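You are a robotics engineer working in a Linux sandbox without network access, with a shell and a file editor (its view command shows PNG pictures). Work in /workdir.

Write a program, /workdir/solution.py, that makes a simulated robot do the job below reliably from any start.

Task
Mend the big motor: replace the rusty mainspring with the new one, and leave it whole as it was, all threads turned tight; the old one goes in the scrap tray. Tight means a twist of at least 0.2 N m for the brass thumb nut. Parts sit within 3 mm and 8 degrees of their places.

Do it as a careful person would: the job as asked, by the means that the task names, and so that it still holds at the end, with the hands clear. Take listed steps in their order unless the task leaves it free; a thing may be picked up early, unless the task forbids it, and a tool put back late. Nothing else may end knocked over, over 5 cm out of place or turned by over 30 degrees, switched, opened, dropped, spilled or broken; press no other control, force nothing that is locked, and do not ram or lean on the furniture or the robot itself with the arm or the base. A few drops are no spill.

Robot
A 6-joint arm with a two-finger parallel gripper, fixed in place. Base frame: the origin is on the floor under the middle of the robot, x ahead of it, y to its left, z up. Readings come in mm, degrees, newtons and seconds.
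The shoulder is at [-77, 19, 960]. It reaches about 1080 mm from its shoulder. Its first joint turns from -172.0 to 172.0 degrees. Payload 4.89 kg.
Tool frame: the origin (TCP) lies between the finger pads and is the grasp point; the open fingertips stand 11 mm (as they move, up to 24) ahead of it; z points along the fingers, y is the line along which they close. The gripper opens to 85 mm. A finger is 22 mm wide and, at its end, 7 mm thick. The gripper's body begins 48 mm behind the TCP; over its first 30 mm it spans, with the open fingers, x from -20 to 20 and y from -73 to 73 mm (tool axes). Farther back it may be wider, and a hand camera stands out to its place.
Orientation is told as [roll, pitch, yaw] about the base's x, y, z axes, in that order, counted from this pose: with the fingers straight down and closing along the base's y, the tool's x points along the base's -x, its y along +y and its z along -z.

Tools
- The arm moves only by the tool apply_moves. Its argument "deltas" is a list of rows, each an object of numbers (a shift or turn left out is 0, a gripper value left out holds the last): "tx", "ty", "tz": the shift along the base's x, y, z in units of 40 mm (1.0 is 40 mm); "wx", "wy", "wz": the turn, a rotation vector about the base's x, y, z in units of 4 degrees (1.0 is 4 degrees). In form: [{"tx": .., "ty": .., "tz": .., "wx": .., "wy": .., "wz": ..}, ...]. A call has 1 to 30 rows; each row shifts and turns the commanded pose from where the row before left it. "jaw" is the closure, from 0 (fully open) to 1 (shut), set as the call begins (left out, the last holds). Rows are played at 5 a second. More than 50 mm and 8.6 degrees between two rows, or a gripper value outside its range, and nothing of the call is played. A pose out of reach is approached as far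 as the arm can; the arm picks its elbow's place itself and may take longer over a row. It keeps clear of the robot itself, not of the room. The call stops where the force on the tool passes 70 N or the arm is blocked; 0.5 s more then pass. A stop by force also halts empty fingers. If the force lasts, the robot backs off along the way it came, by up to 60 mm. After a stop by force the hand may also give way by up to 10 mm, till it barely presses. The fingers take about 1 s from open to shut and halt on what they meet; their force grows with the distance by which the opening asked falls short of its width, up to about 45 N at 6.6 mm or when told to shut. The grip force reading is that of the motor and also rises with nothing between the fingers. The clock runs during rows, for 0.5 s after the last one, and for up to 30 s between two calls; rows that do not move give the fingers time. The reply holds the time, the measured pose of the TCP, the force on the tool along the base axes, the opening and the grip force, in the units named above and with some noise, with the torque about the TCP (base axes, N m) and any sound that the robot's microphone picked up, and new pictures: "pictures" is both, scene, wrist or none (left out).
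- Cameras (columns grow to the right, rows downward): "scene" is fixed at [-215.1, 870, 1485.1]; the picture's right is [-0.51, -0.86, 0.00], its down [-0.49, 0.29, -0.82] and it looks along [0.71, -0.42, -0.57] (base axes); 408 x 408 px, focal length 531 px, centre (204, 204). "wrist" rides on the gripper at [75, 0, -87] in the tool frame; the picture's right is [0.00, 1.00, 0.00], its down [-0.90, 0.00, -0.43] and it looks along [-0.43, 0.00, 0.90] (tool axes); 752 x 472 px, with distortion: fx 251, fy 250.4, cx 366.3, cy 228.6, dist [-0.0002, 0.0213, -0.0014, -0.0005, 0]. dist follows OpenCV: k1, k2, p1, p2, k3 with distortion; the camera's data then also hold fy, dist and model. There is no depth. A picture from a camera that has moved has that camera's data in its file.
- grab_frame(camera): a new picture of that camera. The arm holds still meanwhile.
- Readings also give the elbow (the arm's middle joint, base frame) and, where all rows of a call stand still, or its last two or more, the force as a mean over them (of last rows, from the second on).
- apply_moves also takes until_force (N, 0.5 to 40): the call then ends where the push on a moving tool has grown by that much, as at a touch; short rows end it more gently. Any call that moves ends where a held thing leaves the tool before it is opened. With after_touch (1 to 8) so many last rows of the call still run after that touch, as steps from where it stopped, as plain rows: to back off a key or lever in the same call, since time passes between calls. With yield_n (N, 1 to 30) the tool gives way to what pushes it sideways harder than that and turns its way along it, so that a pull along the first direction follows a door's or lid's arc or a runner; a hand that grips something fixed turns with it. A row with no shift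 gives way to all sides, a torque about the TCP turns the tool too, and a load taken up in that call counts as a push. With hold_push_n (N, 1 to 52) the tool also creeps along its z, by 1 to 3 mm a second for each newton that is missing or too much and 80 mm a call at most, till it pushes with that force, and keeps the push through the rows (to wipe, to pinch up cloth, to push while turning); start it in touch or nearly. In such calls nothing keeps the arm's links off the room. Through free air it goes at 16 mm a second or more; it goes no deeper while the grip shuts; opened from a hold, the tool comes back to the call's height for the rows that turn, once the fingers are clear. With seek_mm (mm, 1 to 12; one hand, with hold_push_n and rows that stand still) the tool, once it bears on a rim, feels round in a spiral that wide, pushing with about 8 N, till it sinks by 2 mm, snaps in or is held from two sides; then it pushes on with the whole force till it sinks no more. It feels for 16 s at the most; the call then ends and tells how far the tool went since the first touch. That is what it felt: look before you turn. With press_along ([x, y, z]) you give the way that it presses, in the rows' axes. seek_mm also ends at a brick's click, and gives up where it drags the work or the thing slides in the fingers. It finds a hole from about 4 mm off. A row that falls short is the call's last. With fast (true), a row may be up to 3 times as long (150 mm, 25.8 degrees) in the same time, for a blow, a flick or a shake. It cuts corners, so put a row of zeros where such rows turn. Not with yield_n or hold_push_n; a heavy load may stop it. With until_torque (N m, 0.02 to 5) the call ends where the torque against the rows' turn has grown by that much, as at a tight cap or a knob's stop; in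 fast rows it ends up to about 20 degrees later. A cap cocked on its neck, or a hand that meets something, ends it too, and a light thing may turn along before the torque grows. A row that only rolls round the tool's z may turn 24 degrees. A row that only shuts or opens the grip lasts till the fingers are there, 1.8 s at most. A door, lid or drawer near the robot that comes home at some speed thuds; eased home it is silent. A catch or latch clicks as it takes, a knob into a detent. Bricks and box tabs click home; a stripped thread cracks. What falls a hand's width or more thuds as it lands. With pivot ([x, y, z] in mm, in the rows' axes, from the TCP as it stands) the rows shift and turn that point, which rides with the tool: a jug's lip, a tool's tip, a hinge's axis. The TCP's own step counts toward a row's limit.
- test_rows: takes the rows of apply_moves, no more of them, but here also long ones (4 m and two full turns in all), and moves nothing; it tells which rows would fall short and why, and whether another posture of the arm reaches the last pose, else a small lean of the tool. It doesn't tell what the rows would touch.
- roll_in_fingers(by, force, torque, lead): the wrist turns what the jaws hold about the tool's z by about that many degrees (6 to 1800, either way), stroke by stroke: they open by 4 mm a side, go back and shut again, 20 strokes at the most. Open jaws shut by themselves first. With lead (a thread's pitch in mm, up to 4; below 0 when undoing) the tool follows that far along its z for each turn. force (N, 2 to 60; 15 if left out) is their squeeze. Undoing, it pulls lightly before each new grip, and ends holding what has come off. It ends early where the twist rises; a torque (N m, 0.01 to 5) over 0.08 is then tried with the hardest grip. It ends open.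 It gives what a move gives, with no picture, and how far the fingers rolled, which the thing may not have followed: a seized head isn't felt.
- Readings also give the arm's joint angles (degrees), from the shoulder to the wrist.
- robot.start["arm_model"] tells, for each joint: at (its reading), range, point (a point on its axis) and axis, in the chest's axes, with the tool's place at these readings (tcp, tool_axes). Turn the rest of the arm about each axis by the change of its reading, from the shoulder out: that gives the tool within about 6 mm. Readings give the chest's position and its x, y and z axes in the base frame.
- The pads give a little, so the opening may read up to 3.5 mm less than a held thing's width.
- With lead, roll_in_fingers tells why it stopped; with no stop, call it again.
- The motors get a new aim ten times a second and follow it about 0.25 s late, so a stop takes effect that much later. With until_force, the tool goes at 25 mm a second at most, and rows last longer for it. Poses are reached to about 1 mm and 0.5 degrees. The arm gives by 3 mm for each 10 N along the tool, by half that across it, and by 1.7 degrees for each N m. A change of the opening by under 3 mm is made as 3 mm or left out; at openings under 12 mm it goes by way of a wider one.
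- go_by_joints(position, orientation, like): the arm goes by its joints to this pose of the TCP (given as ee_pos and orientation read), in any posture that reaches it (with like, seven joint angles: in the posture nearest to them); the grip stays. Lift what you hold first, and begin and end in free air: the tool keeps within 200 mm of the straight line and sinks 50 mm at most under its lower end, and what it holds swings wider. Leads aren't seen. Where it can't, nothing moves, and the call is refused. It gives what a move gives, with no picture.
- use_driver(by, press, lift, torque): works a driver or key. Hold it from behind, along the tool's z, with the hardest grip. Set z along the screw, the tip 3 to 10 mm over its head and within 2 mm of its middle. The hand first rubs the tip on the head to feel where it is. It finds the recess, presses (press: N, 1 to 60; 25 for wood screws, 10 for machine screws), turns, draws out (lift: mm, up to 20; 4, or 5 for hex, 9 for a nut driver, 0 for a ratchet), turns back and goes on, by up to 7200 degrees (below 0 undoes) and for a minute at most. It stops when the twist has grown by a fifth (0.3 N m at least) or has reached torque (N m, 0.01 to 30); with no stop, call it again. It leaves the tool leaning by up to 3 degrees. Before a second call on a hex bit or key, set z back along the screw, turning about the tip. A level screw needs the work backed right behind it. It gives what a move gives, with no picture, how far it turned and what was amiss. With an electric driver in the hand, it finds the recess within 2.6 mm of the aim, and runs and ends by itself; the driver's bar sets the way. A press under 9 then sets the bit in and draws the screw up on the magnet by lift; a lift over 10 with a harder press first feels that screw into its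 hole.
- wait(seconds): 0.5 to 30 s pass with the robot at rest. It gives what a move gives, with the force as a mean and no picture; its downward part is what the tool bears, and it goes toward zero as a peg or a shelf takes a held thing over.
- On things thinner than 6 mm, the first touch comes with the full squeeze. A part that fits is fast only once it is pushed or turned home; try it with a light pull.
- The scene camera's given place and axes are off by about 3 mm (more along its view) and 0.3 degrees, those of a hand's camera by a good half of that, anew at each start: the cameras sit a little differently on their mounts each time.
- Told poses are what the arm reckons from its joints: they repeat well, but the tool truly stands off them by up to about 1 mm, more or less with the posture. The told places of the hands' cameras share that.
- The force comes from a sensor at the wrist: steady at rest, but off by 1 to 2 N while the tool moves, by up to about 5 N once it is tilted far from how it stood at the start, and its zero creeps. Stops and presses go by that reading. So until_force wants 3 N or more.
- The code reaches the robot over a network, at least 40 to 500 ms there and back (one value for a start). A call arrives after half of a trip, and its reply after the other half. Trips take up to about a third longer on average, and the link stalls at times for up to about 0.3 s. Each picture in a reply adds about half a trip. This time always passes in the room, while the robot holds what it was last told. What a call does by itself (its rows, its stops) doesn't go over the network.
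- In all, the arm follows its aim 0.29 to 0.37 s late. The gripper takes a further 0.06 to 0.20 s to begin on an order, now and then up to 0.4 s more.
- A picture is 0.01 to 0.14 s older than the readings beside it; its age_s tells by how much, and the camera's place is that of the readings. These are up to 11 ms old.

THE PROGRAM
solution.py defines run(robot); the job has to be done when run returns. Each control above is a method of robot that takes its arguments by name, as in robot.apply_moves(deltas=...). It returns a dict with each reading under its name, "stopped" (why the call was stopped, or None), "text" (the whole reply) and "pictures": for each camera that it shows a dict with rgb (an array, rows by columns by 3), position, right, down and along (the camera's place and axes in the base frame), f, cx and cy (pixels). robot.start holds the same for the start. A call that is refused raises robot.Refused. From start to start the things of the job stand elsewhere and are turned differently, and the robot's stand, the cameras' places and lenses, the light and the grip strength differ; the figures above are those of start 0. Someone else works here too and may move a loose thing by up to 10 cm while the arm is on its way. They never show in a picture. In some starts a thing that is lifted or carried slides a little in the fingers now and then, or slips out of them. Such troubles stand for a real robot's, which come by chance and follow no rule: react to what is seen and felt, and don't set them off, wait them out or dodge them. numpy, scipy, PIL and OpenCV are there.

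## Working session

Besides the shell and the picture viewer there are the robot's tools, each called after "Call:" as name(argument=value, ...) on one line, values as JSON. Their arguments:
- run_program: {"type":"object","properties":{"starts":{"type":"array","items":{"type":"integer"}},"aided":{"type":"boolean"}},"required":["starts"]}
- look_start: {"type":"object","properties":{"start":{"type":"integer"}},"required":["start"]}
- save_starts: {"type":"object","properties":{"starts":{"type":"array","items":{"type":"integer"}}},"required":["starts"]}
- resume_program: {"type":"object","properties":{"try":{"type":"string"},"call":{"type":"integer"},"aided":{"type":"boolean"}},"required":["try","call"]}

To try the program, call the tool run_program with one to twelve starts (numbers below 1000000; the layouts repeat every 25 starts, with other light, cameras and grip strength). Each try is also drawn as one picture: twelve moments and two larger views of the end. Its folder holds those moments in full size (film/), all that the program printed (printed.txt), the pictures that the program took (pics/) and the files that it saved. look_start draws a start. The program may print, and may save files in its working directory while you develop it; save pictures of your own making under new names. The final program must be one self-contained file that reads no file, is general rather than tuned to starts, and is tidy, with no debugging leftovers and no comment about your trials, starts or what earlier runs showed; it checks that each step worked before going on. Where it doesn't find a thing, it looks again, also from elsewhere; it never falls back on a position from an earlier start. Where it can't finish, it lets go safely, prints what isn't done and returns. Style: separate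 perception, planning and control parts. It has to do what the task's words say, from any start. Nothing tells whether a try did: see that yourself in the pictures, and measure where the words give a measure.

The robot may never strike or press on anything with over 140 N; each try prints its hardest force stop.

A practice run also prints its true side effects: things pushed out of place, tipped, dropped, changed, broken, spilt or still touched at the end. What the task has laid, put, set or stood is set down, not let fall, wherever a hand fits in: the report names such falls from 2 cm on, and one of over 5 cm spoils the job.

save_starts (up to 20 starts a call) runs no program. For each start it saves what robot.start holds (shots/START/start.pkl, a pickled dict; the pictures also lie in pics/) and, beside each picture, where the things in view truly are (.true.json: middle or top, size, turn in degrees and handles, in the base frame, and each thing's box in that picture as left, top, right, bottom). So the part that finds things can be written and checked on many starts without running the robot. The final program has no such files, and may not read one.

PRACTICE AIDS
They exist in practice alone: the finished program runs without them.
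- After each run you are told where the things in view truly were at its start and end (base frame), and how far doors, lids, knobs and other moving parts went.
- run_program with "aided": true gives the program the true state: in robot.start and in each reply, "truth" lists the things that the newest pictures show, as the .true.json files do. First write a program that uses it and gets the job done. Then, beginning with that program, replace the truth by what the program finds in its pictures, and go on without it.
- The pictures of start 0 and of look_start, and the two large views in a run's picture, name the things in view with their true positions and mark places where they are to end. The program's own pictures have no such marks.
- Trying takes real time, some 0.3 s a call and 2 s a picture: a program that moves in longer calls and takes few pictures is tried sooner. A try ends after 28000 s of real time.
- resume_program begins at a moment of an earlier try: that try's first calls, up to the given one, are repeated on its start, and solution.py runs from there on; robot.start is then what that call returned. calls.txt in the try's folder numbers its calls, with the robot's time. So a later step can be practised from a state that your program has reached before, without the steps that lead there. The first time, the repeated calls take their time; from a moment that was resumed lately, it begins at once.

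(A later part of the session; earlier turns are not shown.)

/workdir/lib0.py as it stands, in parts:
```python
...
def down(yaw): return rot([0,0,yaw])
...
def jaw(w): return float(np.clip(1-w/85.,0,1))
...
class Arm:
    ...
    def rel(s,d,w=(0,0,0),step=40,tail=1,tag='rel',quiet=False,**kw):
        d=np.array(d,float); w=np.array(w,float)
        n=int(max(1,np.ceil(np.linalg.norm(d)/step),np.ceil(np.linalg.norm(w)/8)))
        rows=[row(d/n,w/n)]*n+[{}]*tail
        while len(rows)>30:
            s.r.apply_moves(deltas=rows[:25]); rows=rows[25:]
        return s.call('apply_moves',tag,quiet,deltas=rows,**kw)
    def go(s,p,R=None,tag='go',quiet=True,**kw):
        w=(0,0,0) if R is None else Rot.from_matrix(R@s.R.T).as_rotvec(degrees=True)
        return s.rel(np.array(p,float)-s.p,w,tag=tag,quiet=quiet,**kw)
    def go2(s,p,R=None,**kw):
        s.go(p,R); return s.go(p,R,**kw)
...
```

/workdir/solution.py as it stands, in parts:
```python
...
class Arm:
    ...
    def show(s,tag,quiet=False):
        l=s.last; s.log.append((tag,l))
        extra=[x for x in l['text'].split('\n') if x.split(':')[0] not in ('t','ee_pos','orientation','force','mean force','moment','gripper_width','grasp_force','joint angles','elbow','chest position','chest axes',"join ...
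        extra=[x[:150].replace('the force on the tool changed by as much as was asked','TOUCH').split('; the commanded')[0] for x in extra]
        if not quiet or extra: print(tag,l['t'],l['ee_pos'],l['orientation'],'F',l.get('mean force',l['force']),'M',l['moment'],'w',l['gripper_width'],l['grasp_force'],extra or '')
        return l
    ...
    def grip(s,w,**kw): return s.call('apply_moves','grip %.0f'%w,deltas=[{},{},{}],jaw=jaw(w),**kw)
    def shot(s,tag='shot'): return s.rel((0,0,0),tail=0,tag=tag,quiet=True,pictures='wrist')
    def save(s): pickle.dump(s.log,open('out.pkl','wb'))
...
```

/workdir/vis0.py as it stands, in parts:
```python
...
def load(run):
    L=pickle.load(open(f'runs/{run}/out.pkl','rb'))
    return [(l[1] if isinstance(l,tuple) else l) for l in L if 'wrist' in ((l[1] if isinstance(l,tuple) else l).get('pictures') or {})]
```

```bash
cd /workdir
mkdir -p src dev; cat > src/a_parts.py <<'E'
"""Mend the big clockwork motor: strip it, swap the mainspring, and build it up again.

Lengths are in mm and angles in degrees. The file has five parts: the things of the job, perception,
planning, control, and the job itself. The motor's own frame lies on the bench under its middle, with
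its first axis along the top plate, pointing away from the winding knob.
"""
from dataclasses import dataclass, replace

import cv2
import numpy as np
from scipy import ndimage
from scipy.optimize import least_squares
from scipy.signal import fftconvolve
from scipy.spatial.transform import Rotation

UP = np.array([0.0, 0.0, 1.0])


class Trouble(Exception):
    """A step did not work out."""


def heading(yaw):
    return np.array([np.cos(np.radians(yaw)), np.sin(np.radians(yaw)), 0.0])


def bearing(vector):
    return float(np.degrees(np.arctan2(vector[1], vector[0])))


def wrap(angle, period=360.0):
    return (angle + period / 2) % period - period / 2


def flat(vector):
    return float(np.hypot(vector[0], vector[1]))


def at_height(point, z):
    return np.array([point[0], point[1], z], float)


def turn(axis, angle):
    return Rotation.from_euler(axis, angle, degrees=True).as_matrix()


@dataclass(frozen=True, eq=False)
class Place:
    """Where an upright thing stands: the middle of its foot, and its turn about the vertical."""
    foot: np.ndarray
    yaw: float = 0.0

    def point(self, along=0.0, across=0.0, up=0.0):
        return self.foot + along * heading(self.yaw) + across * heading(self.yaw + 90) + up * UP


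# ======================================================================================================
# The things of the job
# ======================================================================================================

@dataclass(frozen=True, eq=False)
class Edge:
    """A level edge of a thing: its height over the foot, and points on it with their outward normals."""
    height: float
    points: np.ndarray
    normals: np.ndarray
    weight: float = 1.0
    blur: float = 0.0
    near_side: bool = False


def circles(height, radius, centres=((0.0, 0.0),), **details):
    angles = np.linspace(0, 2 * np.pi, int(24 * radius) + 24, endpoint=False)
    ring = np.column_stack([np.cos(angles), np.sin(angles)])
    points = np.concatenate([np.asarray(centre) + radius * ring for centre in centres])
    return Edge(height, points, np.tile(ring, (len(centres), 1)), **details)


def rectangle(height, length, width, corner=0.0, **details):
    points, normals = [], []
    for normal, reach, half in (((1, 0), length, width), ((-1, 0), length, width),
                                ((0, 1), width, length), ((0, -1), width, length)):
        steps = np.arange(corner - half / 2, half / 2 - corner, 0.25)
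        points.append(np.multiply(normal, reach / 2) + np.outer(steps, normal[::-1]))
        normals.append(np.tile(normal, (len(steps), 1)))
    return Edge(height, np.concatenate(points), np.concatenate(normals).astype(float), **details)


@dataclass(frozen=True, eq=False)
class Part:
    """A part that comes off the motor. Heights are counted from its own foot unless they say otherwise."""
    name: str
    edges: tuple
    colour: str
    radius: float        # of the room that it takes on the bench
    height: float
    width: float         # between the fingers
    tips: float          # height of the fingertips in the grasp
    along: float         # its place in the motor's frame ...
    seat: float          # ... the height of its foot there, over the bench ...
    entry: float         # ... and the height at which its foot meets the tip of its post


ARBOR, PIN, STUD = -24.0, 12.5, 63.5
MOTOR_SIZE, MOTOR_HEIGHT = (170.0, 104.0), 81.0
PLATE_SIZE, PLATE_TOP = (152.0, 50.8), 58.0
PLATE_HOLES = np.array([[(i - 5.5) * 12.7, (j - 1.5) * 12.7] for i in range(12) for j in range(4)])
HOLE = (circles(0.0, 2.05),)
BASE = (rectangle(9.0, *MOTOR_SIZE, corner=6.0),)
TRAY_SIZE, TRAY_FLOOR, TRAY_HEIGHT = (115.0, 100.0), 4.0, 24.0

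NUT_EDGES = (circles(12.8, 12.2, blur=0.5), circles(12.8, 3.1))
KNOB = Part("winding knob", (circles(17.7, 14.3), circles(0.0, 14.8, weight=0.5, blur=0.5, near_side=True)),
            "black", 15.0, 19.0, 30.0, 3.0, ARBOR, 62.0, 76.0)
NUTS = tuple(Part(name, NUT_EDGES, "brass", 12.5, 13.0, 24.8, 2.0, along, 58.0, 67.0)
             for name, along in (("first thumb nut", -STUD), ("second thumb nut", STUD)))
PLATE = Part("top plate", (circles(11.8, 2.05, PLATE_HOLES), rectangle(12.0, *PLATE_SIZE, corner=2.0, weight=0.5)),
             "green", 80.0, 12.0, 50.7, 1.5, 0.0, 46.0, 66.0)
RATCHET = Part("ratchet wheel", (circles(19.7, 7.7), circles(19.7, 3.3)),
               "steel", 14.0, 19.7, 16.0, 8.0, ARBOR, 33.7, 76.0)
WHEEL = Part("train wheel", (circles(37.3, 6.8, weight=0.5), circles(37.3, 2.85), circles(22.7, 20.9, blur=0.7)),
             "brass", 21.5, 37.5, 13.9, 24.5, PIN, 15.7, 62.0)
OLD_SPRING = Part("rusty mainspring", (circles(18.0, 25.6), circles(18.0, 5.2), circles(18.0, 3.1)),
                  "rust", 30.0, 18.0, 52.0, 5.0, ARBOR, 15.7, 76.0)
NEW_SPRING = replace(OLD_SPRING, name="new mainspring", colour="blue",
                     edges=(circles(18.0, 24.6), circles(18.0, 5.5), circles(18.0, 3.0)))

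E
cat > src/b_see.py <<'E'

# ======================================================================================================
# Perception
# ======================================================================================================

class View:
    """A picture with its camera. The mount is the camera's true shift and turn from its told place."""

    def __init__(self, picture, mount=(0, 0, 0, 0, 0, 0)):
        self.rgb = picture["rgb"]
        self.told_origin = np.asarray(picture["position"], float)
        self.told_axes = np.column_stack([picture["right"], picture["down"], picture["along"]])
        self.focal = np.array([picture["f"], picture.get("fy", picture["f"])])
        self.centre = np.array([picture["cx"], picture["cy"]])
        self.distortion = np.asarray(picture.get("dist", np.zeros(5)), float)
        self.remount(mount)

    def remount(self, mount):
        self.origin = self.told_origin + self.told_axes @ mount[:3]
        self.axes = self.told_axes @ Rotation.from_rotvec(mount[3:6], degrees=True).as_matrix()

    def project(self, points):
        local = (np.asarray(points, float) - self.origin) @ self.axes
        depth = np.maximum(local[..., 2], 1.0)
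        x, y = local[..., 0] / depth, local[..., 1] / depth
        k1, k2, p1, p2, k3 = self.distortion
        r2 = np.minimum(x * x + y * y, 9.0)
        gain = 1 + r2 * (k1 + r2 * (k2 + r2 * k3))
        bent = np.stack([x * gain + 2 * p1 * x * y + p2 * (r2 + 2 * x * x),
                         y * gain + 2 * p2 * x * y + p1 * (r2 + 2 * y * y)], -1)
        return bent * self.focal + self.centre

    def pixel_size(self, point):
        return float((point - self.origin) @ self.axes[:, 2] / self.focal[0])

    def plan_view(self, grid, last_row=None):
        """The picture laid onto a level grid, and the cells that it shows above the given row."""
        pixels = self.project(grid.points()).astype(np.float32)
        rows, columns = self.rgb.shape[:2]
        shown = ((pixels >= 1) & (pixels <= (columns - 2, (last_row or rows) - 2))).all(-1)
        image = cv2.remap(self.rgb, pixels[..., 0], pixels[..., 1], cv2.INTER_CUBIC,
                          borderMode=cv2.BORDER_REPLICATE)
        return image.astype(np.float32), shown


@dataclass(frozen=True, eq=False)
class Grid:
    """Square cells on a level plane; half counts the cells from the middle to each side."""
    middle: np.ndarray
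    half: int
    cell: float

    def point(self, column, row):
        column, row = np.broadcast_arrays(column, row)
        return self.middle + self.cell * np.stack([column - self.half, row - self.half, 0 * row], -1)

    def points(self):
        cells = np.arange(2 * self.half + 1)
        return self.point(cells[None, :], cells[:, None])

    def cells(self, points):
        return (np.asarray(points)[..., :2] - self.middle[:2]) / self.cell + self.half


# ---- Edges -------------------------------------------------------------------------------------------

def edge_directions(image, sigma):
    """Each cell's edge normal as a complex number of twice its angle, near unit size on a clear edge."""
    smooth = cv2.GaussianBlur(np.sqrt(image + 4), (0, 0), sigma)
    slope = (cv2.Sobel(smooth, cv2.CV_32F, 1, 0) + 1j * cv2.Sobel(smooth, cv2.CV_32F, 0, 1)) * (sigma / 8)
    doubled = (slope * slope).sum(-1)
    size = np.abs(doubled)
    return doubled / ((size + 0.03) ** 0.75 * (size + 1.0) ** 0.25)


def edge_template(edge, yaw, to_camera, cell):
    rotation = turn("z", yaw)[:2, :2]
    points, normals = edge.points @ rotation.T, edge.normals @ rotation.T
    if edge.near_side:
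        facing = normals @ to_camera[:2] > 0.3 * flat(to_camera)
        points, normals = points[facing], normals[facing]
    half = int(np.abs(points).max() / cell) + 4
    template = np.zeros((2 * half + 1, 2 * half + 1), complex)
    values = (normals[:, 0] - 1j * normals[:, 1]) ** 2 / len(points)
    corner, share = np.divmod(points / cell + half, 1.0)
    for step in ((0, 0), (0, 1), (1, 0), (1, 1)):
        columns, rows = (corner + step).astype(int).T
        np.add.at(template, (rows, columns), values * np.where(step, share, 1 - share).prod(1))
    return template[::-1, ::-1], half


def edge_scores(view, edges, grid, yaw=0.0, last_row=None):
    """How well the edges fit the picture (0 to 1), for a foot in each cell of the grid."""
    total = 0.0
    for edge in edges:
        middle = grid.middle + edge.height * UP
        template, half = edge_template(edge, yaw, view.origin - middle, grid.cell)
        image, shown = view.plan_view(Grid(middle, grid.half + half, grid.cell), last_row)
        sigma = np.hypot(max(0.7 * view.pixel_size(middle), 0.7 * grid.cell), edge.blur) / grid.cell
        total = total + edge.weight * fftconvolve(edge_directions(image, sigma) * shown, template, "valid").real
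    return total / sum(edge.weight for edge in edges)


def vertex(before, at, after):
    """Where the parabola through three evenly spaced values peaks, from the middle one."""
    bend = before - 2 * at + after
    return float(np.clip(0.5 * (before - after) / bend, -1, 1)) if bend < 0 else 0.0


def summit(scores, grid):
    row, column = np.unravel_index(np.argmax(scores), scores.shape)
    if not (0 < row < 2 * grid.half and 0 < column < 2 * grid.half):
        return grid.point(column, row), 0.0
    point = grid.point(column + vertex(*scores[row, column - 1:column + 2]),
                       row + vertex(*scores[row - 1:row + 2, column]))
    return point, float(scores[row, column])


def match(view, edges, place, search, cell=0.25, swing=0.0, last_row=None):
    """The place near the given one at which the edges fit best, and how well they do."""
    grid = Grid(place.foot, int(search / cell) + 1, cell)
    step = 1.2 * cell
    yaws = place.yaw + step * np.arange(-np.ceil(swing / step), np.ceil(swing / step) + 1)
    fits = [summit(edge_scores(view, edges, grid, yaw, last_row), grid) for yaw in yaws]
    scores = [score for _, score in fits]
    best = int(np.argmax(scores))
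    if not 0 < best < len(yaws) - 1:
        return Place(fits[best][0], yaws[best]), scores[best]
    yaw = yaws[best] + step * vertex(*scores[best - 1:best + 2])
    foot, score = summit(edge_scores(view, edges, grid, yaw, last_row), grid)
    return Place(foot, yaw), score


# ---- Colours -----------------------------------------------------------------------------------------

def tint(image, sigma=0.8):
    """Red and blue against green, and the brightness, all as logarithms."""
    red, green, blue = np.moveaxis(np.log(cv2.GaussianBlur(image, (0, 0), sigma) + 6), -1, 0)
    return red - green, blue - green, green


def coloured(image, colour):
    red, blue, _ = tint(image)
    if colour == "green":
        return (red < -0.1) & (blue < 0.03)
    if colour == "red":
        return (red > 0.5) & (blue > -0.35)
    return (blue > 0.15) & (blue - red > 0.3)


def patches(view, colour, grid, size, last_row=None):
    """Patches of a colour that are about as large as the given box, the best fitting first."""
    image, shown = view.plan_view(grid, last_row)
    mask = (coloured(image, colour) & shown).astype(np.uint8)
    gap = cv2.getStructuringElement(cv2.MORPH_ELLIPSE, (int(10 / grid.cell) | 1,) * 2)
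    mask = cv2.morphologyEx(mask, cv2.MORPH_CLOSE, gap)
    found = []
    for outline in cv2.findContours(mask, cv2.RETR_EXTERNAL, cv2.CHAIN_APPROX_SIMPLE)[0]:
        middle, sides, angle = cv2.minAreaRect(outline)
        misfit = np.abs(np.log((np.sort(sides)[::-1] + 1) * grid.cell / size)).sum()
        if misfit < 1.0:
            found.append((misfit, Place(grid.point(*middle), angle + (90 if sides[1] > sides[0] else 0))))
    return [place for _, place in sorted(found, key=lambda item: item[0])]


# ---- The motor and the camera's mount ----------------------------------------------------------------

def sight_motor(view, guess):
    """The whole motor's place from one view above it, if its top plate is seen near the guess."""
    grid = Grid(guess.point(up=PLATE_TOP), 160, 1.0)
    for patch in patches(view, "green", grid, PLATE_SIZE):
        start = Place(patch.foot - PLATE.height * UP, patch.yaw)
        plate, score = match(view, PLATE.edges, start, 9.0, cell=0.6, swing=4.0)
        if score > 0.25:
            ends = [Place(plate.foot - PLATE.seat * UP, plate.yaw + half_turn) for half_turn in (0, 180)]
            return min(ends, key=lambda end: brightness(view, end.point(ARBOR, 0, KNOB.seat + KNOB.height), 9))
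    return None


def brightness(view, point, radius):
    return float(np.median(view.plan_view(Grid(point, 6, radius / 8))[0][..., :2]))


def fit_mount(views, motor):
    """The hand camera's mount and the motor's place that best explain the top plate's holes."""
    holes = [hole for hole in PLATE_HOLES
             if np.hypot(abs(hole[0]) - STUD, hole[1]) > 15 and np.hypot(hole[0] - ARBOR, hole[1]) > 18]

    def hole_points(state):
        place = Place(state[6:9], state[9])
        return np.array([place.point(*hole, PLATE_TOP - 0.2) for hole in holes])

    def misses(state, seen):
        points, errors = hole_points(state), [state[:3] / 10, state[3:6] / 1.0]
        for view, (indices, pixels) in zip(views, seen):
            view.remount(state)
            errors.append((view.project(points[indices]) - pixels).ravel())
        return np.concatenate(errors)

    state = np.r_[np.zeros(6), motor.foot, motor.yaw]
    for search in (5.0, 2.0, 1.2):
        seen = []
        for view in views:
            view.remount(state)
            fits = [match(view, HOLE, Place(point), search, cell=0.2) for point in hole_points(state)]
            indices = [i for i, (_, score) in enumerate(fits) if score > 0.3]
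            seen.append((indices, view.project(np.reshape([fits[i][0].foot for i in indices], (-1, 3)))))
        state = least_squares(misses, state, args=(seen,), loss="cauchy", f_scale=0.8 * search / 2).x
    errors = np.hypot(*misses(state, seen)[6:].reshape(-1, 2).T)
    if np.sum(errors < 0.6) < 12 * len(views):
        raise Trouble("the top plate's holes were not seen clearly")
    return state[:6], Place(state[6:9], state[9])

E
cat > src/c_plan.py <<'E'

# ======================================================================================================
# Planning
# ======================================================================================================

FIRST_AXIS = np.array([60.0, 0.0, 960.0])
SIDE_OFFSET, WRIST_LINK, HAND_LENGTH, ARM_LENGTH = 134.0, 100.0, 242.0, 806.0
WRIST_RANGE = 162.0
CAMERA_AHEAD = 75.0
FINGER_ROW = 262


@dataclass(frozen=True, eq=False)
class Pose:
    """A pose of the tool. It looks along its yaw, and a lean tips the fingers that way."""
    position: np.ndarray
    yaw: float
    lean: float = 0.0

    @property
    def axes(self):
        return turn("z", self.yaw) @ turn("y", -self.lean) @ np.diag([-1.0, 1.0, -1.0])

    def shifted(self, shift):
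        return replace(self, position=self.position + shift)

    def at(self, z):
        return replace(self, position=at_height(self.position, z))


def fingertips(opening):
    """How far the fingertips stand ahead of the tool's origin at this opening."""
    return 57.15 * np.sqrt(1 - (opening / 114.3 - 0.096) ** 2) - 33.6


def arm_plane(wrist):
    """The first joint's angle for this place of the wrist, and the wrist's distance in the arm's plane."""
    away = wrist - FIRST_AXIS
    distance = np.sqrt(max(flat(away) ** 2 - SIDE_OFFSET ** 2, 1.0))
    return bearing(away) - np.degrees(np.arctan2(SIDE_OFFSET, distance)), distance


def wrist_turn(pose):
    """The angle that the last joint needs for this pose."""
    return wrap(arm_plane(pose.position)[0] - pose.yaw)


def reachable(pose):
    along = pose.axes[:, 2]
    wrist = pose.position - HAND_LENGTH * along
    first, distance = arm_plane(wrist)
    slope = np.arctan2(along @ heading(first), -along[2])
    stretch = np.hypot(distance - WRIST_LINK * np.cos(slope), wrist[2] - FIRST_AXIS[2] - WRIST_LINK * np.sin(slope))
    return 300 < stretch < ARM_LENGTH and abs(wrist_turn(pose)) < WRIST_RANGE


def outward(point):
    return bearing(point - FIRST_AXIS)


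def within_reach(pose):
    """The pose, drawn toward the robot as far as the arm needs."""
    for _ in range(60):
        if reachable(pose):
            break
        pose = pose.shifted(-10 * heading(outward(pose.position)))
    return pose


def overlook(point, height):
    """A pose from which the camera sees the bench around the point, clear of the fingers."""
    yaw = outward(point)
    return within_reach(Pose(point + height * UP + (CAMERA_AHEAD - 0.25 * (height + 87)) * heading(yaw), yaw))

E
cat > src/d_arm.py <<'E'

# ======================================================================================================
# Control
# ======================================================================================================

def row(shift=(0, 0, 0), rotation=(0, 0, 0)):
    values = np.r_[np.divide(shift, 40.0), np.divide(rotation, 4.0)]
    return dict(zip(("tx", "ty", "tz", "wx", "wy", "wz"), map(float, values)))


class Arm:
    """The robot's controls in terms of poses, with its last readings."""

    def __init__(self, robot):
        self.robot = robot
        self.reply = robot.start
        self.mount = np.zeros(6)

    @property
    def position(self):
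        return np.array(self.reply["ee_pos"], float)

    @property
    def axes(self):
        return turn("xyz", self.reply["orientation"]) @ np.diag([-1.0, 1.0, -1.0])

    @property
    def pose(self):
        axes = self.axes
        return Pose(self.position, bearing(axes[:, 1]) - 90, float(np.degrees(np.arcsin(-axes[2, 0]))))

    @property
    def opening(self):
        return self.reply["gripper_width"]

    @property
    def force(self):
        return np.array(self.reply.get("mean force", self.reply["force"]), float)

    def heard(self, sound):
        return any(line.startswith("heard") and sound in line for line in self.reply["text"].splitlines())

    def play(self, rows, **options):
        for first in range(0, len(rows), 30):
            self.reply = self.robot.apply_moves(deltas=rows[first:first + 30], **options)
            if self.reply["stopped"]:
                break
        return self.reply["stopped"]

    def rows_to(self, goal, speed):
        """Rows that ease from the present pose to the goal, turning the wrist the way that it is free."""
        start, axes = self.pose, self.axes
        joints = self.reply["joint angles"]
        sweep = joints[6] - wrist_turn(goal) + wrap(arm_plane(goal.position)[0] - joints[0])
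        swing = sweep + wrap(goal.yaw - start.yaw - sweep)
        way, tip = goal.position - start.position, goal.lean - start.lean
        count = int(max(np.linalg.norm(way) / speed, (np.hypot(swing, tip) + 2) / 7.5) + 1)
        pace = np.minimum(1.0, np.minimum(np.arange(1, count + 3), np.arange(count + 2, 0, -1)) / 2.0)
        pace = pace / pace.sum() if count > 1 else np.ones(1)
        rows = []
        for share, done in zip(pace, np.cumsum(pace)):
            then = Pose(goal.position, start.yaw + done * swing, start.lean + done * tip).axes
            rows.append(row(share * way, Rotation.from_matrix(then @ axes.T).as_rotvec(degrees=True)))
            axes = then
        return rows

    def move(self, goal, speed=35.0, opening=None):
        """Go through free air, at so many mm a row."""
        options = {} if opening is None else {"jaw": float(np.clip(1 - opening / 85.0, 0, 1))}
        self.play(self.rows_to(goal, speed) + [row()], **options)
        if np.linalg.norm(goal.position - self.position) > 6:
            raise Trouble("the arm did not get where it was sent")

    def settle(self, goal, tolerance=0.25):
        """Correct the pose until the readings agree with the goal."""
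        for _ in range(5):
            twist = Rotation.from_matrix(goal.axes @ self.axes.T).magnitude()
            if flat(goal.position - self.position) < tolerance and twist < tolerance / 70:
                return
            self.move(goal)

    def feel(self, shift, force, step=2.0):
        """Move until a touch of this force; tells whether there was one."""
        count = int(np.clip(np.linalg.norm(shift) / step + 1, 1, 30))
        return bool(self.play([row(np.divide(shift, count))] * count, until_force=force))

    def grip(self, opening):
        self.play([row()] * 3, jaw=float(np.clip(1 - opening / 85.0, 0, 1)))

    def roll(self, by, **options):
        self.reply = self.robot.roll_in_fingers(by=by, **options)
        return self.reply["stopped"] or ""

    def look(self):
        self.play([row()], pictures="wrist")
        return View(self.reply["pictures"]["wrist"], self.mount)

    def look_from_scene(self):
        return View(self.robot.grab_frame(camera="scene")["pictures"]["scene"])

E
cat > dev/rec.py <<'E'


import pickle, time
class Rec:
    def __init__(s, robot):
        s.r = robot; s.start = robot.start; s.Refused = robot.Refused; s.log = [('start', {}, robot.start)]; s.truth = {}
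    def __getattr__(s, name):
        def call(**kw):
            r = getattr(s.r, name)(**kw); s.log.append((name, kw, r)); return r
        return call
    def save(s, **extra):
        pickle.dump(dict(log=s.log, **extra), open('out.pkl', 'wb'))
E
cat > dev/survey.py <<'E'
def run(robot):
    rec = Rec(robot); arm = Arm(rec)
    try:
        sv = View(robot.start['pictures']['scene'])
        c = patches(sv, 'green', Grid(np.array([0, 0, 815.]), 500, 2.5), PLATE_SIZE)
        print('scene', [(p.foot.round(), round(p.yaw)) for p in c])
        g = Place(at_height(c[0].foot, 760), c[0].yaw)
        arm.move(overlook(g.foot, 280), opening=85); arm.look()
        arm.move(overlook(g.foot, 160)); v = arm.look()
        m = sight_motor(v, g); print('sight', m.foot.round(1), m.yaw)
        views = [v]
        first = arm_plane(m.foot)[0]
        for d in (0, -90, 90, 155):
            arm.move(Pose(m.point(up=112) + 12 * heading(first + d), first + d)); views.append(arm.look())
        t = time.time(); mount, m = fit_mount(views, m); print('fit', mount.round(2), m.foot.round(2), round(m.yaw, 2), time.time() - t)
        arm.mount = mount
        p = Pose(m.point(33, 0, PLATE_TOP + fingertips(14) + 8), m.yaw + 180)
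        arm.move(p.shifted(30 * UP), opening=14); arm.move(p); arm.feel(-14 * UP, 3, 1.0)
        print('touch', arm.position[2] - fingertips(14) - PLATE_TOP)
        arm.move(Pose(m.point(-40, 0, 140), m.yaw + 180), opening=85); arm.look()
        arm.move(overlook(m.point(150), 280)); arm.look()
        arm.move(overlook(m.point(-120), 280)); arm.look()
        rec.save(mount=mount, foot=m.foot, yaw=m.yaw)
    except Exception as e:
        print('ERR', repr(e)); rec.save()
E
cat > build.sh <<'E'
#!/bin/bash
cd /workdir; cat src/[a-e]_*.py > solution.py
if [ -n "$1" ]; then cat dev/rec.py >> solution.py; for f in "$@"; do cat dev/$f.py >> solution.py; done; fi
python3 -m py_compile solution.py
E
chmod +x build.sh; ./build.sh survey; cat > t4.py <<'E'
from solution import *
import json
for s in range(25):
    d=pickle.load(open(f'shots/{s}/start.pkl','rb')); t=[x for x in json.load(open(f'shots/{s}/pics/000_scene.true.json'))['things'] if x['name']=='green top plate'][0]
    c=patches(View(d['pictures']['scene']),'green',Grid(np.array([0,0,815.]),500,2.5),PLATE_SIZE)
    print(s,[((p.foot-t['centre'])[:2].round().tolist(),round(wrap(p.yaw+45,180))) for p in c],end=' | ')
E
python3 t4.py
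```

```text
0 [([-2.0, 5.0], 0)] | 1 [([5.0, -1.0], 0)] | 2 [([4.0, 2.0], 1), ([-958.0, -1164.0], 72), ([-1345.0, -1379.0], -9), ([-966.0, -755.0], 81)] | 3 [([-2.0, 5.0], 1), ([73.0, -269.0], 55), ([471.0, 268.0], 54)] | 4 [([-14.0, -0.0], 7)] | 5 [([-1.0, 3.0], 9)] | 6 [([-6.0, -11.0], -2), ([424.0, 315.0], -1)] | 7 [([5.0, 4.0], 0)] | 8 [([2.0, 2.0], 0), ([396.0, -1792.0], -30), ([-755.0, -966.0], 66), ([533.0, -1670.0], -45), ([430.0, -1221.0], -14), ([-1003.0, -1172.0], -79)] | 9 [([-5.0, -2.0], 0), ([447.0, 323.0], 0)] | 10 [([-5.0, -1.0], 0), ([434.0, 333.0], 2)] | 11 [([-3.0, -8.0], 0)] | 12 [([-12.0, -9.0], 0)] | 13 [([4.0, -3.0], 0)] | 14 [([-2.0, -4.0], 0)] | 15 [([-1.0, -2.0], -3)] | 16 [([-5.0, -3.0], 0)] | 17 [([-1.0, -1.0], 0)] | 18 [([5.0, 9.0], -1), ([424.0, -1171.0], -31), ([409.0, -1787.0], -29), ([543.0, -1664.0], -38), ([95.0, -1590.0], -90)] | 19 [([1.0, -5.0], 0)] | 20 [([-1.0, -0.0], 0)] | 21 [([-2.0, -2.0], 1), ([420.0, 299.0], -47)] | 22 [([2.0, -4.0], 0)] | 23 [([-12.0, 1.0], 0), ([420.0, 287.0], -51)] | 24 [([6.0, 1.0], 0)] | 
```

Call:
run_program(starts=[1,2,8,11,16,18])

```text
start 1: the program ran to its end; ended at 50 s after 21 calls; force stops 0; side effects: none; picture: runs/011_start1/film.png
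truly, at the start (base frame, mm): new mainspring middle [662.0, 601.0, 769.0], turned -107.0 degrees; brass train wheel middle [550.0, 716.0, 795.0], turned -45.0 degrees; green top plate middle [541.0, 725.0, 812.0], turned -45.0 degrees; brass thumb nut middle [496.0, 770.0, 824.0], turned -45.0 degrees; brass thumb nut middle [586.0, 680.0, 824.0], turned -45.0 degrees; black winding knob middle [524.0, 742.0, 832.0], turned -45.0 degrees; rusty mainspring middle [524.0, 742.0, 785.0], turned -45.0 degrees; scrap tray top [750.0, 509.0, 764.0], turned -45.0 degrees
truly, at the end (base frame, mm): new mainspring middle [662.0, 601.0, 769.0], turned -107.0 degrees; brass train wheel middle [550.0, 716.0, 795.0], turned -45.0 degrees; green top plate middle [541.0, 725.0, 812.0], turned -45.0 degrees; brass thumb nut middle [496.0, 770.0, 824.0], turned -45.0 degrees; brass thumb nut middle [586.0, 680.0, 824.0], turned -45.0 degrees; black winding knob middle [524.0, 742.0, 832.0], turned -45.0 degrees; rusty mainspring middle [524.0, 742.0, 785.0], turned -45.0 degrees; scrap tray top [750.0, 509.0, 764.0], turned -45.0 degrees; big clockwork motor middle [541.0, 725.0, 798.0], turned -45.0 degrees; cork work board middle [569.0, 1015.0, 764.0], turned -44.0 degrees; tachometer spindle middle [721.0, 865.0, 770.0], turned to -0.0 degrees (shut 0.0, open 360.0); hand tachometer middle [764.0, 798.0, 772.0], turned 123.0 degrees; zero button middle [775.0, 782.0, 783.0], slid to -0.0 (shut 0.0, open 3.0)
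truly, parts that move: zero button slides from 0 (shut) to 3 (open) mm: -0 at the start, -0 to -0 on the way, -0 at the end; tachometer spindle turns from 0 (shut) to 360 (open) degrees: -0 at the start, -0 to -0 on the way, -0 at the end; tachometer pointer turns from 0 (shut) to 270 (open) degrees: 0 at the start, 0 to 0 on the way, 0 at the end; kitchen scale tare button slides from 0 (shut) to 2 (open) mm: -0 at the start, -0 to -0 on the way, -0 at the end
scene [(array([546., 724., 815.]), 135)]
sight [542.4 723.  760. ] 315.134482771199
fit [ 2.57 -0.1   0.19  0.36 -0.09  0.59] [540.1  724.19 756.5 ] 314.41 0.7901763916015625
touch 760.3700471290234

start 2: the program ran to its end; ended at 53 s after 21 calls; force stops 0; side effects: none; picture: runs/011_start2/film.png
truly, at the start (base frame, mm): new mainspring middle [803.0, 557.0, 769.0], turned -45.0 degrees; brass train wheel middle [656.0, 610.0, 795.0], turned -45.0 degrees; green top plate middle [647.0, 619.0, 812.0], turned -45.0 degrees; brass thumb nut middle [602.0, 664.0, 824.0], turned -45.0 degrees; brass thumb nut middle [692.0, 574.0, 824.0], turned -45.0 degrees; black winding knob middle [630.0, 636.0, 832.0], turned -45.0 degrees; rusty mainspring middle [630.0, 636.0, 785.0], turned -45.0 degrees; scrap tray top [856.0, 403.0, 764.0], turned -45.0 degrees
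truly, at the end (base frame, mm): new mainspring middle [803.0, 557.0, 769.0], turned -45.0 degrees; brass train wheel middle [656.0, 610.0, 795.0], turned -45.0 degrees; green top plate middle [647.0, 619.0, 812.0], turned -45.0 degrees; brass thumb nut middle [602.0, 664.0, 824.0], turned -45.0 degrees; brass thumb nut middle [692.0, 574.0, 824.0], turned -45.0 degrees; black winding knob middle [630.0, 636.0, 832.0], turned -45.0 degrees; rusty mainspring middle [630.0, 636.0, 785.0], turned -45.0 degrees; scrap tray top [856.0, 403.0, 764.0], turned -45.0 degrees; big clockwork motor middle [647.0, 619.0, 798.0], turned -45.0 degrees; cork work board middle [675.0, 909.0, 764.0], turned -44.0 degrees; hand tachometer middle [870.0, 692.0, 772.0], turned 123.0 degrees; zero button middle [881.0, 676.0, 783.0], slid to -0.0 (shut 0.0, open 3.0)
truly, parts that move: zero button slides from 0 (shut) to 3 (open) mm: -0 at the start, -0 to -0 on the way, -0 at the end; tachometer spindle turns from 0 (shut) to 360 (open) degrees: -0 at the start, -0 to -0 on the way, -0 at the end; tachometer pointer turns from 0 (shut) to 270 (open) degrees: 0 at the start, 0 to 0 on the way, 0 at the end
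scene [(array([651., 621., 815.]), 136), (array([-311., -545.,  815.]), 27), (array([-698., -760.,  815.]), 126), (array([-319., -136.,  815.]), 36)]
sight [646.4 618.  760. ] 315.1065694316506
fit [ 1.63 -0.3  -1.19 -0.2  -0.17 -0.11] [646.14 619.11 758.96] 315.16 1.825117588043213
touch 761.2700471290234

start 8: the program ran to its end; ended at 49 s after 21 calls; force stops 0; side effects: none; picture: runs/011_start8/film.png
truly, at the start (base frame, mm): new mainspring middle [830.0, 528.0, 769.0], turned 133.0 degrees; green top plate middle [647.0, 619.0, 812.0], turned -45.0 degrees; brass thumb nut middle [602.0, 664.0, 824.0], turned -45.0 degrees; brass thumb nut middle [692.0, 574.0, 824.0], turned -45.0 degrees; black winding knob middle [630.0, 636.0, 832.0], turned -45.0 degrees; rusty mainspring middle [630.0, 636.0, 785.0], turned -45.0 degrees; scrap tray top [745.0, 432.0, 764.0], turned -48.0 degrees
truly, at the end (base frame, mm): new mainspring middle [830.0, 528.0, 769.0], turned 133.0 degrees; brass train wheel middle [656.0, 610.0, 795.0], turned -45.0 degrees; green top plate middle [647.0, 619.0, 812.0], turned -45.0 degrees; brass thumb nut middle [602.0, 664.0, 824.0], turned -45.0 degrees; brass thumb nut middle [692.0, 574.0, 824.0], turned -45.0 degrees; black winding knob middle [630.0, 636.0, 832.0], turned -45.0 degrees; rusty mainspring middle [630.0, 636.0, 785.0], turned -45.0 degrees; scrap tray top [745.0, 432.0, 764.0], turned -48.0 degrees; big clockwork motor middle [647.0, 619.0, 798.0], turned -45.0 degrees; cork work board middle [675.0, 909.0, 764.0], turned -44.0 degrees; tachometer spindle middle [827.0, 759.0, 770.0], turned to -0.0 degrees (shut 0.0, open 360.0); scrap tray middle [745.0, 432.0, 772.0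], turned -48.0 degrees
truly, parts that move: tachometer spindle turns from 0 (shut) to 360 (open) degrees: -0 at the start, -0 to -0 on the way, -0 at the end; zero button slides from 0 (shut) to 3 (open) mm: -0 at the start, -0 to -0 on the way, -0 at the end; tachometer pointer turns from 0 (shut) to 270 (open) degrees: 0 at the start, 0 to 0 on the way, 0 at the end; kitchen scale tare button slides from 0 (shut) to 2 (open) mm: -0 at the start, -0 to -0 on the way, -0 at the end
scene [(array([649., 621., 815.]), 135), (array([ 1043., -1173.,   815.]), 105), (array([-108., -347.,  815.]), 21), (array([ 1180., -1051.,   815.]), 90), (array([1077., -602.,  815.]), 121), (array([-357., -553.,  815.]), 45)]
sight [647.6 617.3 760. ] 315.0354520570166
fit [ 1.340e+00  2.169e+01 -4.331e+01  2.000e-02  1.700e-01  9.000e-02] [647.   619.82 807.22] 314.95 0.8647220134735107
touch 802.3700471290234

start 11: the program ran to its end; ended at 50 s after 21 calls; force stops 0; side effects: none; picture: runs/011_start11/film.png
truly, at the start (base frame, mm): new mainspring middle [493.0, 786.0, 769.0], turned -163.0 degrees; brass train wheel middle [620.0, 645.0, 795.0], turned -45.0 degrees; green top plate middle [612.0, 654.0, 812.0], turned -45.0 degrees; brass thumb nut middle [567.0, 699.0, 824.0], turned -45.0 degrees; brass thumb nut middle [657.0, 609.0, 824.0], turned -45.0 degrees; black winding knob middle [595.0, 671.0, 832.0], turned -45.0 degrees; rusty mainspring middle [595.0, 671.0, 785.0], turned -45.0 degrees; scrap tray top [820.0, 438.0, 764.0], turned -45.0 degrees
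truly, at the end (base frame, mm): new mainspring middle [493.0, 786.0, 769.0], turned -163.0 degrees; brass train wheel middle [620.0, 645.0, 795.0], turned -45.0 degrees; green top plate middle [612.0, 654.0, 812.0], turned -45.0 degrees; brass thumb nut middle [567.0, 699.0, 824.0], turned -45.0 degrees; brass thumb nut middle [657.0, 609.0, 824.0], turned -45.0 degrees; black winding knob middle [595.0, 671.0, 832.0], turned -45.0 degrees; rusty mainspring middle [595.0, 671.0, 785.0], turned -45.0 degrees; scrap tray top [820.0, 438.0, 764.0], turned -45.0 degrees; big clockwork motor middle [612.0, 654.0, 798.0], turned -45.0 degrees; cork work board middle [640.0, 944.0, 764.0], turned -44.0 degrees; hand tachometer middle [834.0, 728.0, 772.0], turned 123.0 degrees; zero button middle [845.0, 711.0, 783.0], slid to -0.0 (shut 0.0, open 3.0)
truly, parts that move: tachometer spindle turns from 0 (shut) to 360 (open) degrees: -0 at the start, -0 to -0 on the way, -0 at the end; zero button slides from 0 (shut) to 3 (open) mm: -0 at the start, -0 to -0 on the way, -0 at the end; tachometer pointer turns from 0 (shut) to 270 (open) degrees: 0 at the start, 0 to 0 on the way, 0 at the end; kitchen scale tare button slides from 0 (shut) to 2 (open) mm: -0 at the start, -0 to -0 on the way, -0 at the end
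scene [(array([609., 646., 815.]), 135)]
sight [610.8 653.2 760. ] 315.0979699472423
fit [-0.75  3.95 -3.26  0.28  0.11  0.03] [611.75 653.85 764.61] 315.05 0.7465953826904297
touch 759.4700471290234

start 16: the program ran to its end; ended at 34 s after 14 calls; force stops 0; side effects: k4 plate is still touched; picture: runs/011_start16/film.png
truly, at the start (base frame, mm): new mainspring middle [833.0, 511.0, 769.0], turned 71.0 degrees; brass train wheel middle [656.0, 610.0, 795.0], turned -45.0 degrees; green top plate middle [647.0, 619.0, 812.0], turned -45.0 degrees; brass thumb nut middle [602.0, 664.0, 824.0], turned -45.0 degrees; brass thumb nut middle [692.0, 574.0, 824.0], turned -45.0 degrees; black winding knob middle [630.0, 636.0, 832.0], turned -45.0 degrees; rusty mainspring middle [630.0, 636.0, 785.0], turned -45.0 degrees; scrap tray top [749.0, 407.0, 764.0], turned 52.0 degrees
truly, at the end (base frame, mm): new mainspring middle [833.0, 511.0, 769.0], turned 71.0 degrees; ratchet wheel middle [630.0, 636.0, 804.0], turned -45.0 degrees; brass train wheel middle [656.0, 610.0, 795.0], turned -45.0 degrees; green top plate middle [647.0, 619.0, 812.0], turned -45.0 degrees; brass thumb nut middle [602.0, 664.0, 824.0], turned -45.0 degrees; brass thumb nut middle [692.0, 574.0, 824.0], turned -45.0 degrees; black winding knob middle [630.0, 636.0, 832.0], turned -45.0 degrees; rusty mainspring middle [630.0, 636.0, 785.0], turned -45.0 degrees; scrap tray top [749.0, 407.0, 764.0], turned 52.0 degrees; big clockwork motor middle [647.0, 619.0, 798.0], turned -45.0 degrees; scrap tray middle [749.0, 407.0, 772.0], turned 52.0 degrees; tachometer pointer middle [861.0, 713.0, 781.0], turned to 0.0 degrees (shut 0.0, open 270.0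); hand tachometer middle [870.0, 692.0, 772.0], turned 123.0 degrees; tachometer spindle middle [827.0, 759.0, 770.0], turned to -0.0 degrees (shut 0.0, open 360.0); broken mainspring middle [891.0, 568.0, 764.0], turned -45.0 degrees; cork work board middle [675.0, 909.0, 764.0], turned -44.0 degrees
truly, parts that move: tachometer spindle turns from 0 (shut) to 360 (open) degrees: -0 at the start, -0 to -0 on the way, -0 at the end; zero button slides from 0 (shut) to 3 (open) mm: -0 at the start, -0 to -0 on the way, -0 at the end; tachometer pointer turns from 0 (shut) to 270 (open) degrees: 0 at the start, 0 to 0 on the way, 0 at the end
scene [(array([642., 616., 815.]), 135)]
sight [643.7 620.6 760. ] 315.26606799312606
fit [-1.02 -9.5  23.13 -0.08 -0.32 -0.09] [646.23 620.33 735.56] 315.28 0.7386026382446289
ERR Trouble('the arm did not get where it was sent')

start 18: the program ran to its end; ended at 53 s after 21 calls; force stops 0; side effects: none; picture: runs/011_start18/film.png
truly, at the start (base frame, mm): new mainspring middle [647.0, 530.0, 769.0], turned 58.0 degrees; brass train wheel middle [550.0, 645.0, 795.0], turned -45.0 degrees; green top plate middle [541.0, 654.0, 812.0], turned -45.0 degrees; brass thumb nut middle [496.0, 699.0, 824.0], turned -45.0 degrees; brass thumb nut middle [586.0, 609.0, 824.0], turned -45.0 degrees; black winding knob middle [524.0, 671.0, 832.0], turned -45.0 degrees; rusty mainspring middle [524.0, 671.0, 785.0], turned -45.0 degrees; scrap tray top [750.0, 438.0, 764.0], turned -45.0 degrees; big clockwork motor middle [541.0, 654.0, 798.0], turned -45.0 degrees
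truly, at the end (base frame, mm): new mainspring middle [647.0, 530.0, 769.0], turned 58.0 degrees; brass train wheel middle [550.0, 645.0, 795.0], turned -45.0 degrees; green top plate middle [541.0, 654.0, 812.0], turned -45.0 degrees; brass thumb nut middle [496.0, 699.0, 824.0], turned -45.0 degrees; brass thumb nut middle [586.0, 609.0, 824.0], turned -45.0 degrees; black winding knob middle [524.0, 671.0, 832.0], turned -45.0 degrees; rusty mainspring middle [524.0, 671.0, 785.0], turned -45.0 degrees; scrap tray top [750.0, 438.0, 764.0], turned -45.0 degrees; big clockwork motor middle [541.0, 654.0, 798.0], turned -45.0 degrees; cork work board middle [569.0, 944.0, 764.0], turned -44.0 degrees; tachometer spindle middle [721.0, 794.0, 770.0], turned to -0.0 degrees (shut 0.0, open 360.0); hand tachometer middle [764.0, 728.0, 772.0], turned 123.0 degrees; zero button middle [775.0, 711.0, 783.0], slid to -0.0 (shut 0.0, open 3.0)
truly, parts that move: tachometer spindle turns from 0 (shut) to 360 (open) degrees: -0 at the start, -0 to -0 on the way, -0 at the end; tachometer pointer turns from 0 (shut) to 270 (open) degrees: 0 at the start, 0 to 0 on the way, 0 at the end; zero button slides from 0 (shut) to 3 (open) mm: -0 at the start, -0 to -0 on the way, -0 at the end; kitchen scale tare button slides from 0 (shut) to 2 (open) mm: -0 at the start, -0 to -0 on the way, -0 at the end
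scene [(array([546., 663., 815.]), 134), (array([ 965., -517.,  815.]), 104), (array([  950., -1133.,   815.]), 106), (array([ 1084., -1010.,   815.]), 97), (array([ 636., -936.,  815.]), 45)]
sight [540.2 654.6 760. ] 315.1919400372378
fit [ 0.27  1.96 -2.62  0.31 -0.19  0.62] [539.96 654.18 762.94] 314.42 1.6195871829986572
touch 760.4700471290234
```

```bash
cd /workdir
cat > t5.py <<'E'
from solution import *
ims=[]
for s in (1,2,8,11,16,18):
    d=pickle.load(open(f'runs/011_start{s}/out.pkl','rb'))
    vs=[View(r['pictures']['wrist']) for n,k,r in d['log'][1:] if 'wrist' in (r.get('pictures') or {})]
    import json
    c=np.array([x for x in json.load(open(f'shots/{s}/pics/000_scene.true.json'))['things'] if x['name']=='green top plate'][0]['centre']); c[2]=760
    g=Grid(c,200,2.)
    im,sh=vs[0].plan_view(g,FINGER_ROW)
    r,b,l=tint(im,1.0)
    d=np.hypot(*(g.points()-c)[...,:2].transpose(2,0,1)); ring=(d>110)&(d<170)&sh
    r0,b0,l0=[np.median(x[ring]) for x in (r,b,l)]; print(s,r0,b0,l0)
    f=np.dstack([128+(r-r0)*400,128+(l-l0)*80,128+(b-b0)*250])
    ims.append(np.vstack([im*sh[...,None],f*sh[...,None]]))
W=np.vstack([np.hstack(ims[:3]),np.hstack(ims[3:])]).clip(0,255).astype(np.uint8)
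cv2.imwrite('pics/a.png',W[...,::-1])
E
python3 t5.py
```

```text
1 0.29706883 -0.5220499 4.891184
2 0.30356598 -0.5472927 4.9465313
8 0.23201227 -0.41089964 5.121461
11 0.24754333 -0.4987743 4.9734244
16 0.30244207 -0.5015335 5.020608
18 0.3170805 -0.5283909 5.028593
```

View /workdir/pics/a.png

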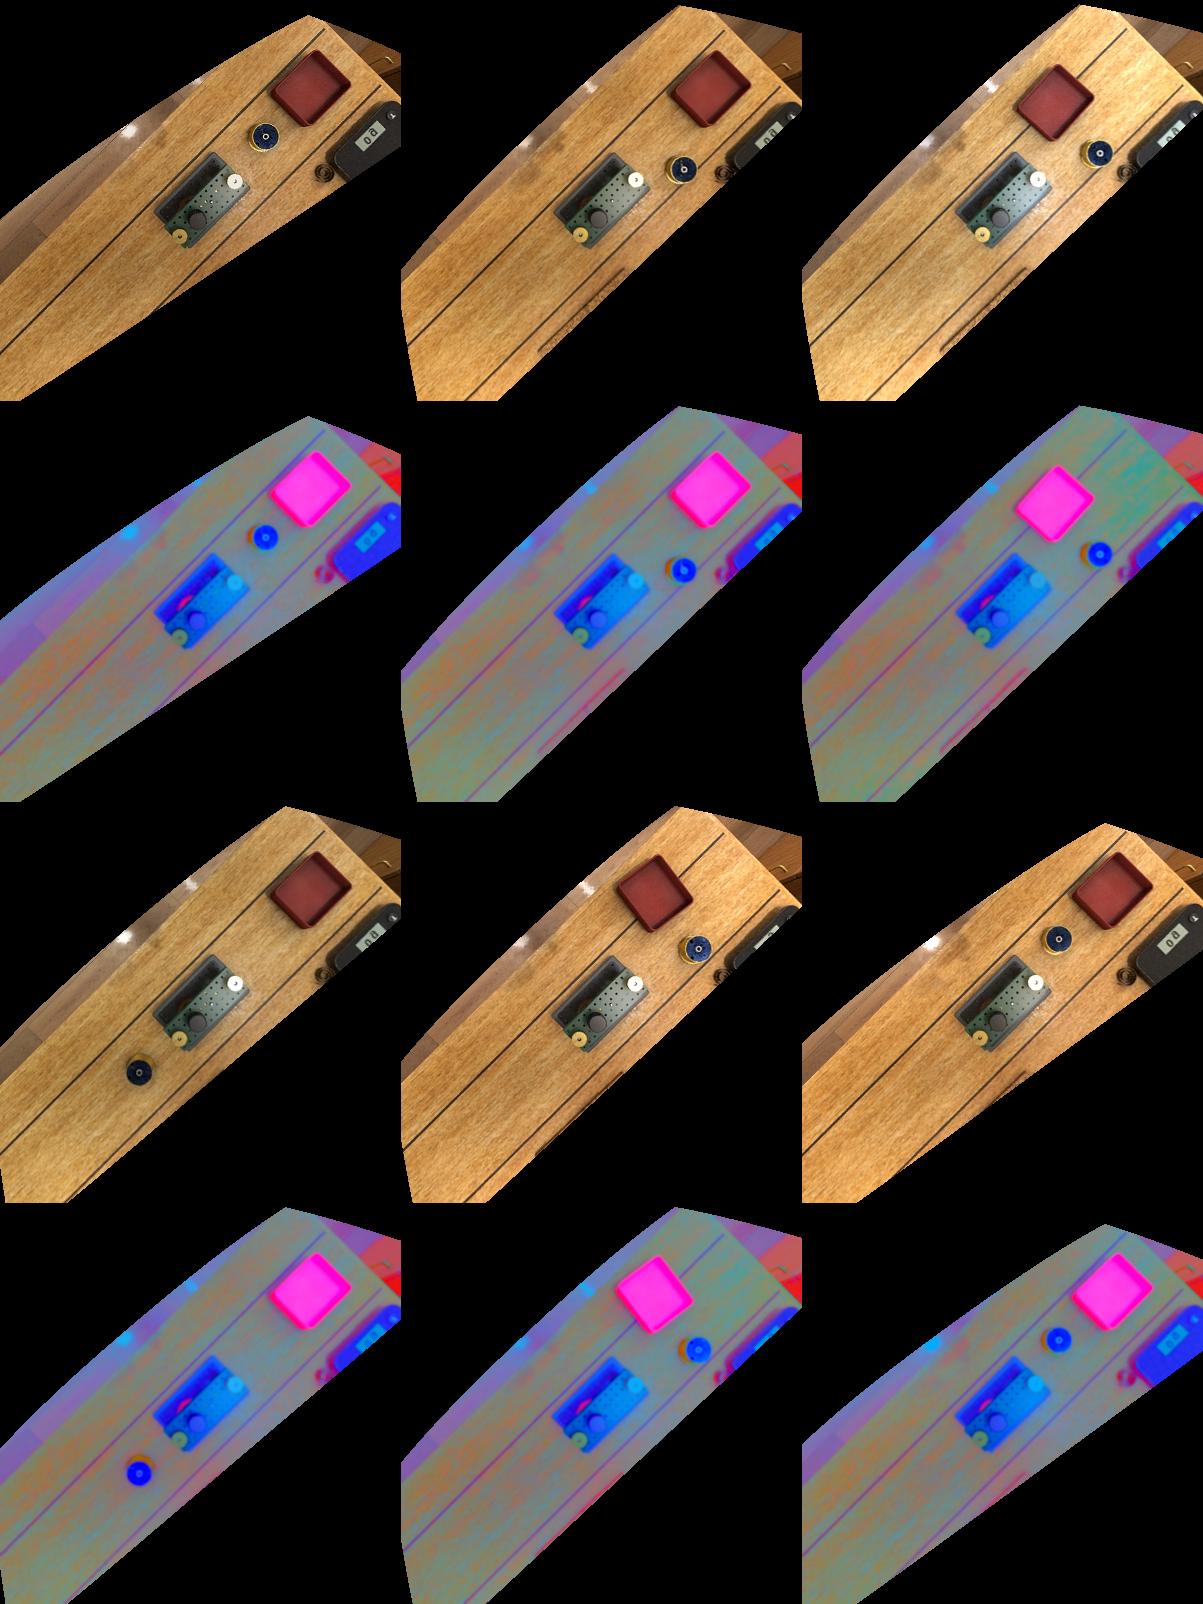

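```bash
cd /workdir; cat > exp.py <<'E'
def run(robot):
    a=Arm(robot)
    c=np.array([576.1,690.0,0])
    a.grip(0)
    def creep(step,n,stop):
        out=[]
        for i in range(n):
            r=a.call('apply_moves','',True,deltas=[row(w=(0,0,step)),{}]); out.append((r['orientation'][2],r['moment'][2]))
            if abs(r['moment'][2])>stop: break
        print(step,out)
    creep(-0.5,14,0.27); creep(0.5,22,0.7); creep(-0.5,30,0.36)
    a.grip(38); a.rel(Z*45,quiet=True); a.go(a.p,down(60)); 
    a.go([412.8,725.1,890],down(135),jaw=jaw(45)); a.go2([412.8,725.1,786.8],down(135)); a.grip(0)
    a.rel(Z*90,quiet=True); k=c-U*24
    a.go(k+Z*876); a.go2(k+Z*867,down(135))
    for f in (4,8,12,18,25): a.rel(-Z*(a.p[2]-840),step=1,tail=0,until_force=f,tag='push %d'%f)
    out=[]
    for i in range(10):
        r=a.call('apply_moves','',True,deltas=[row(d=(0,0,.5)),{},{}]); out.append((r['ee_pos'][2],r['mean force'][2]))
    print(out)
E
cat lib0.py exp.py > solution.py
```

```text
(no output)
```

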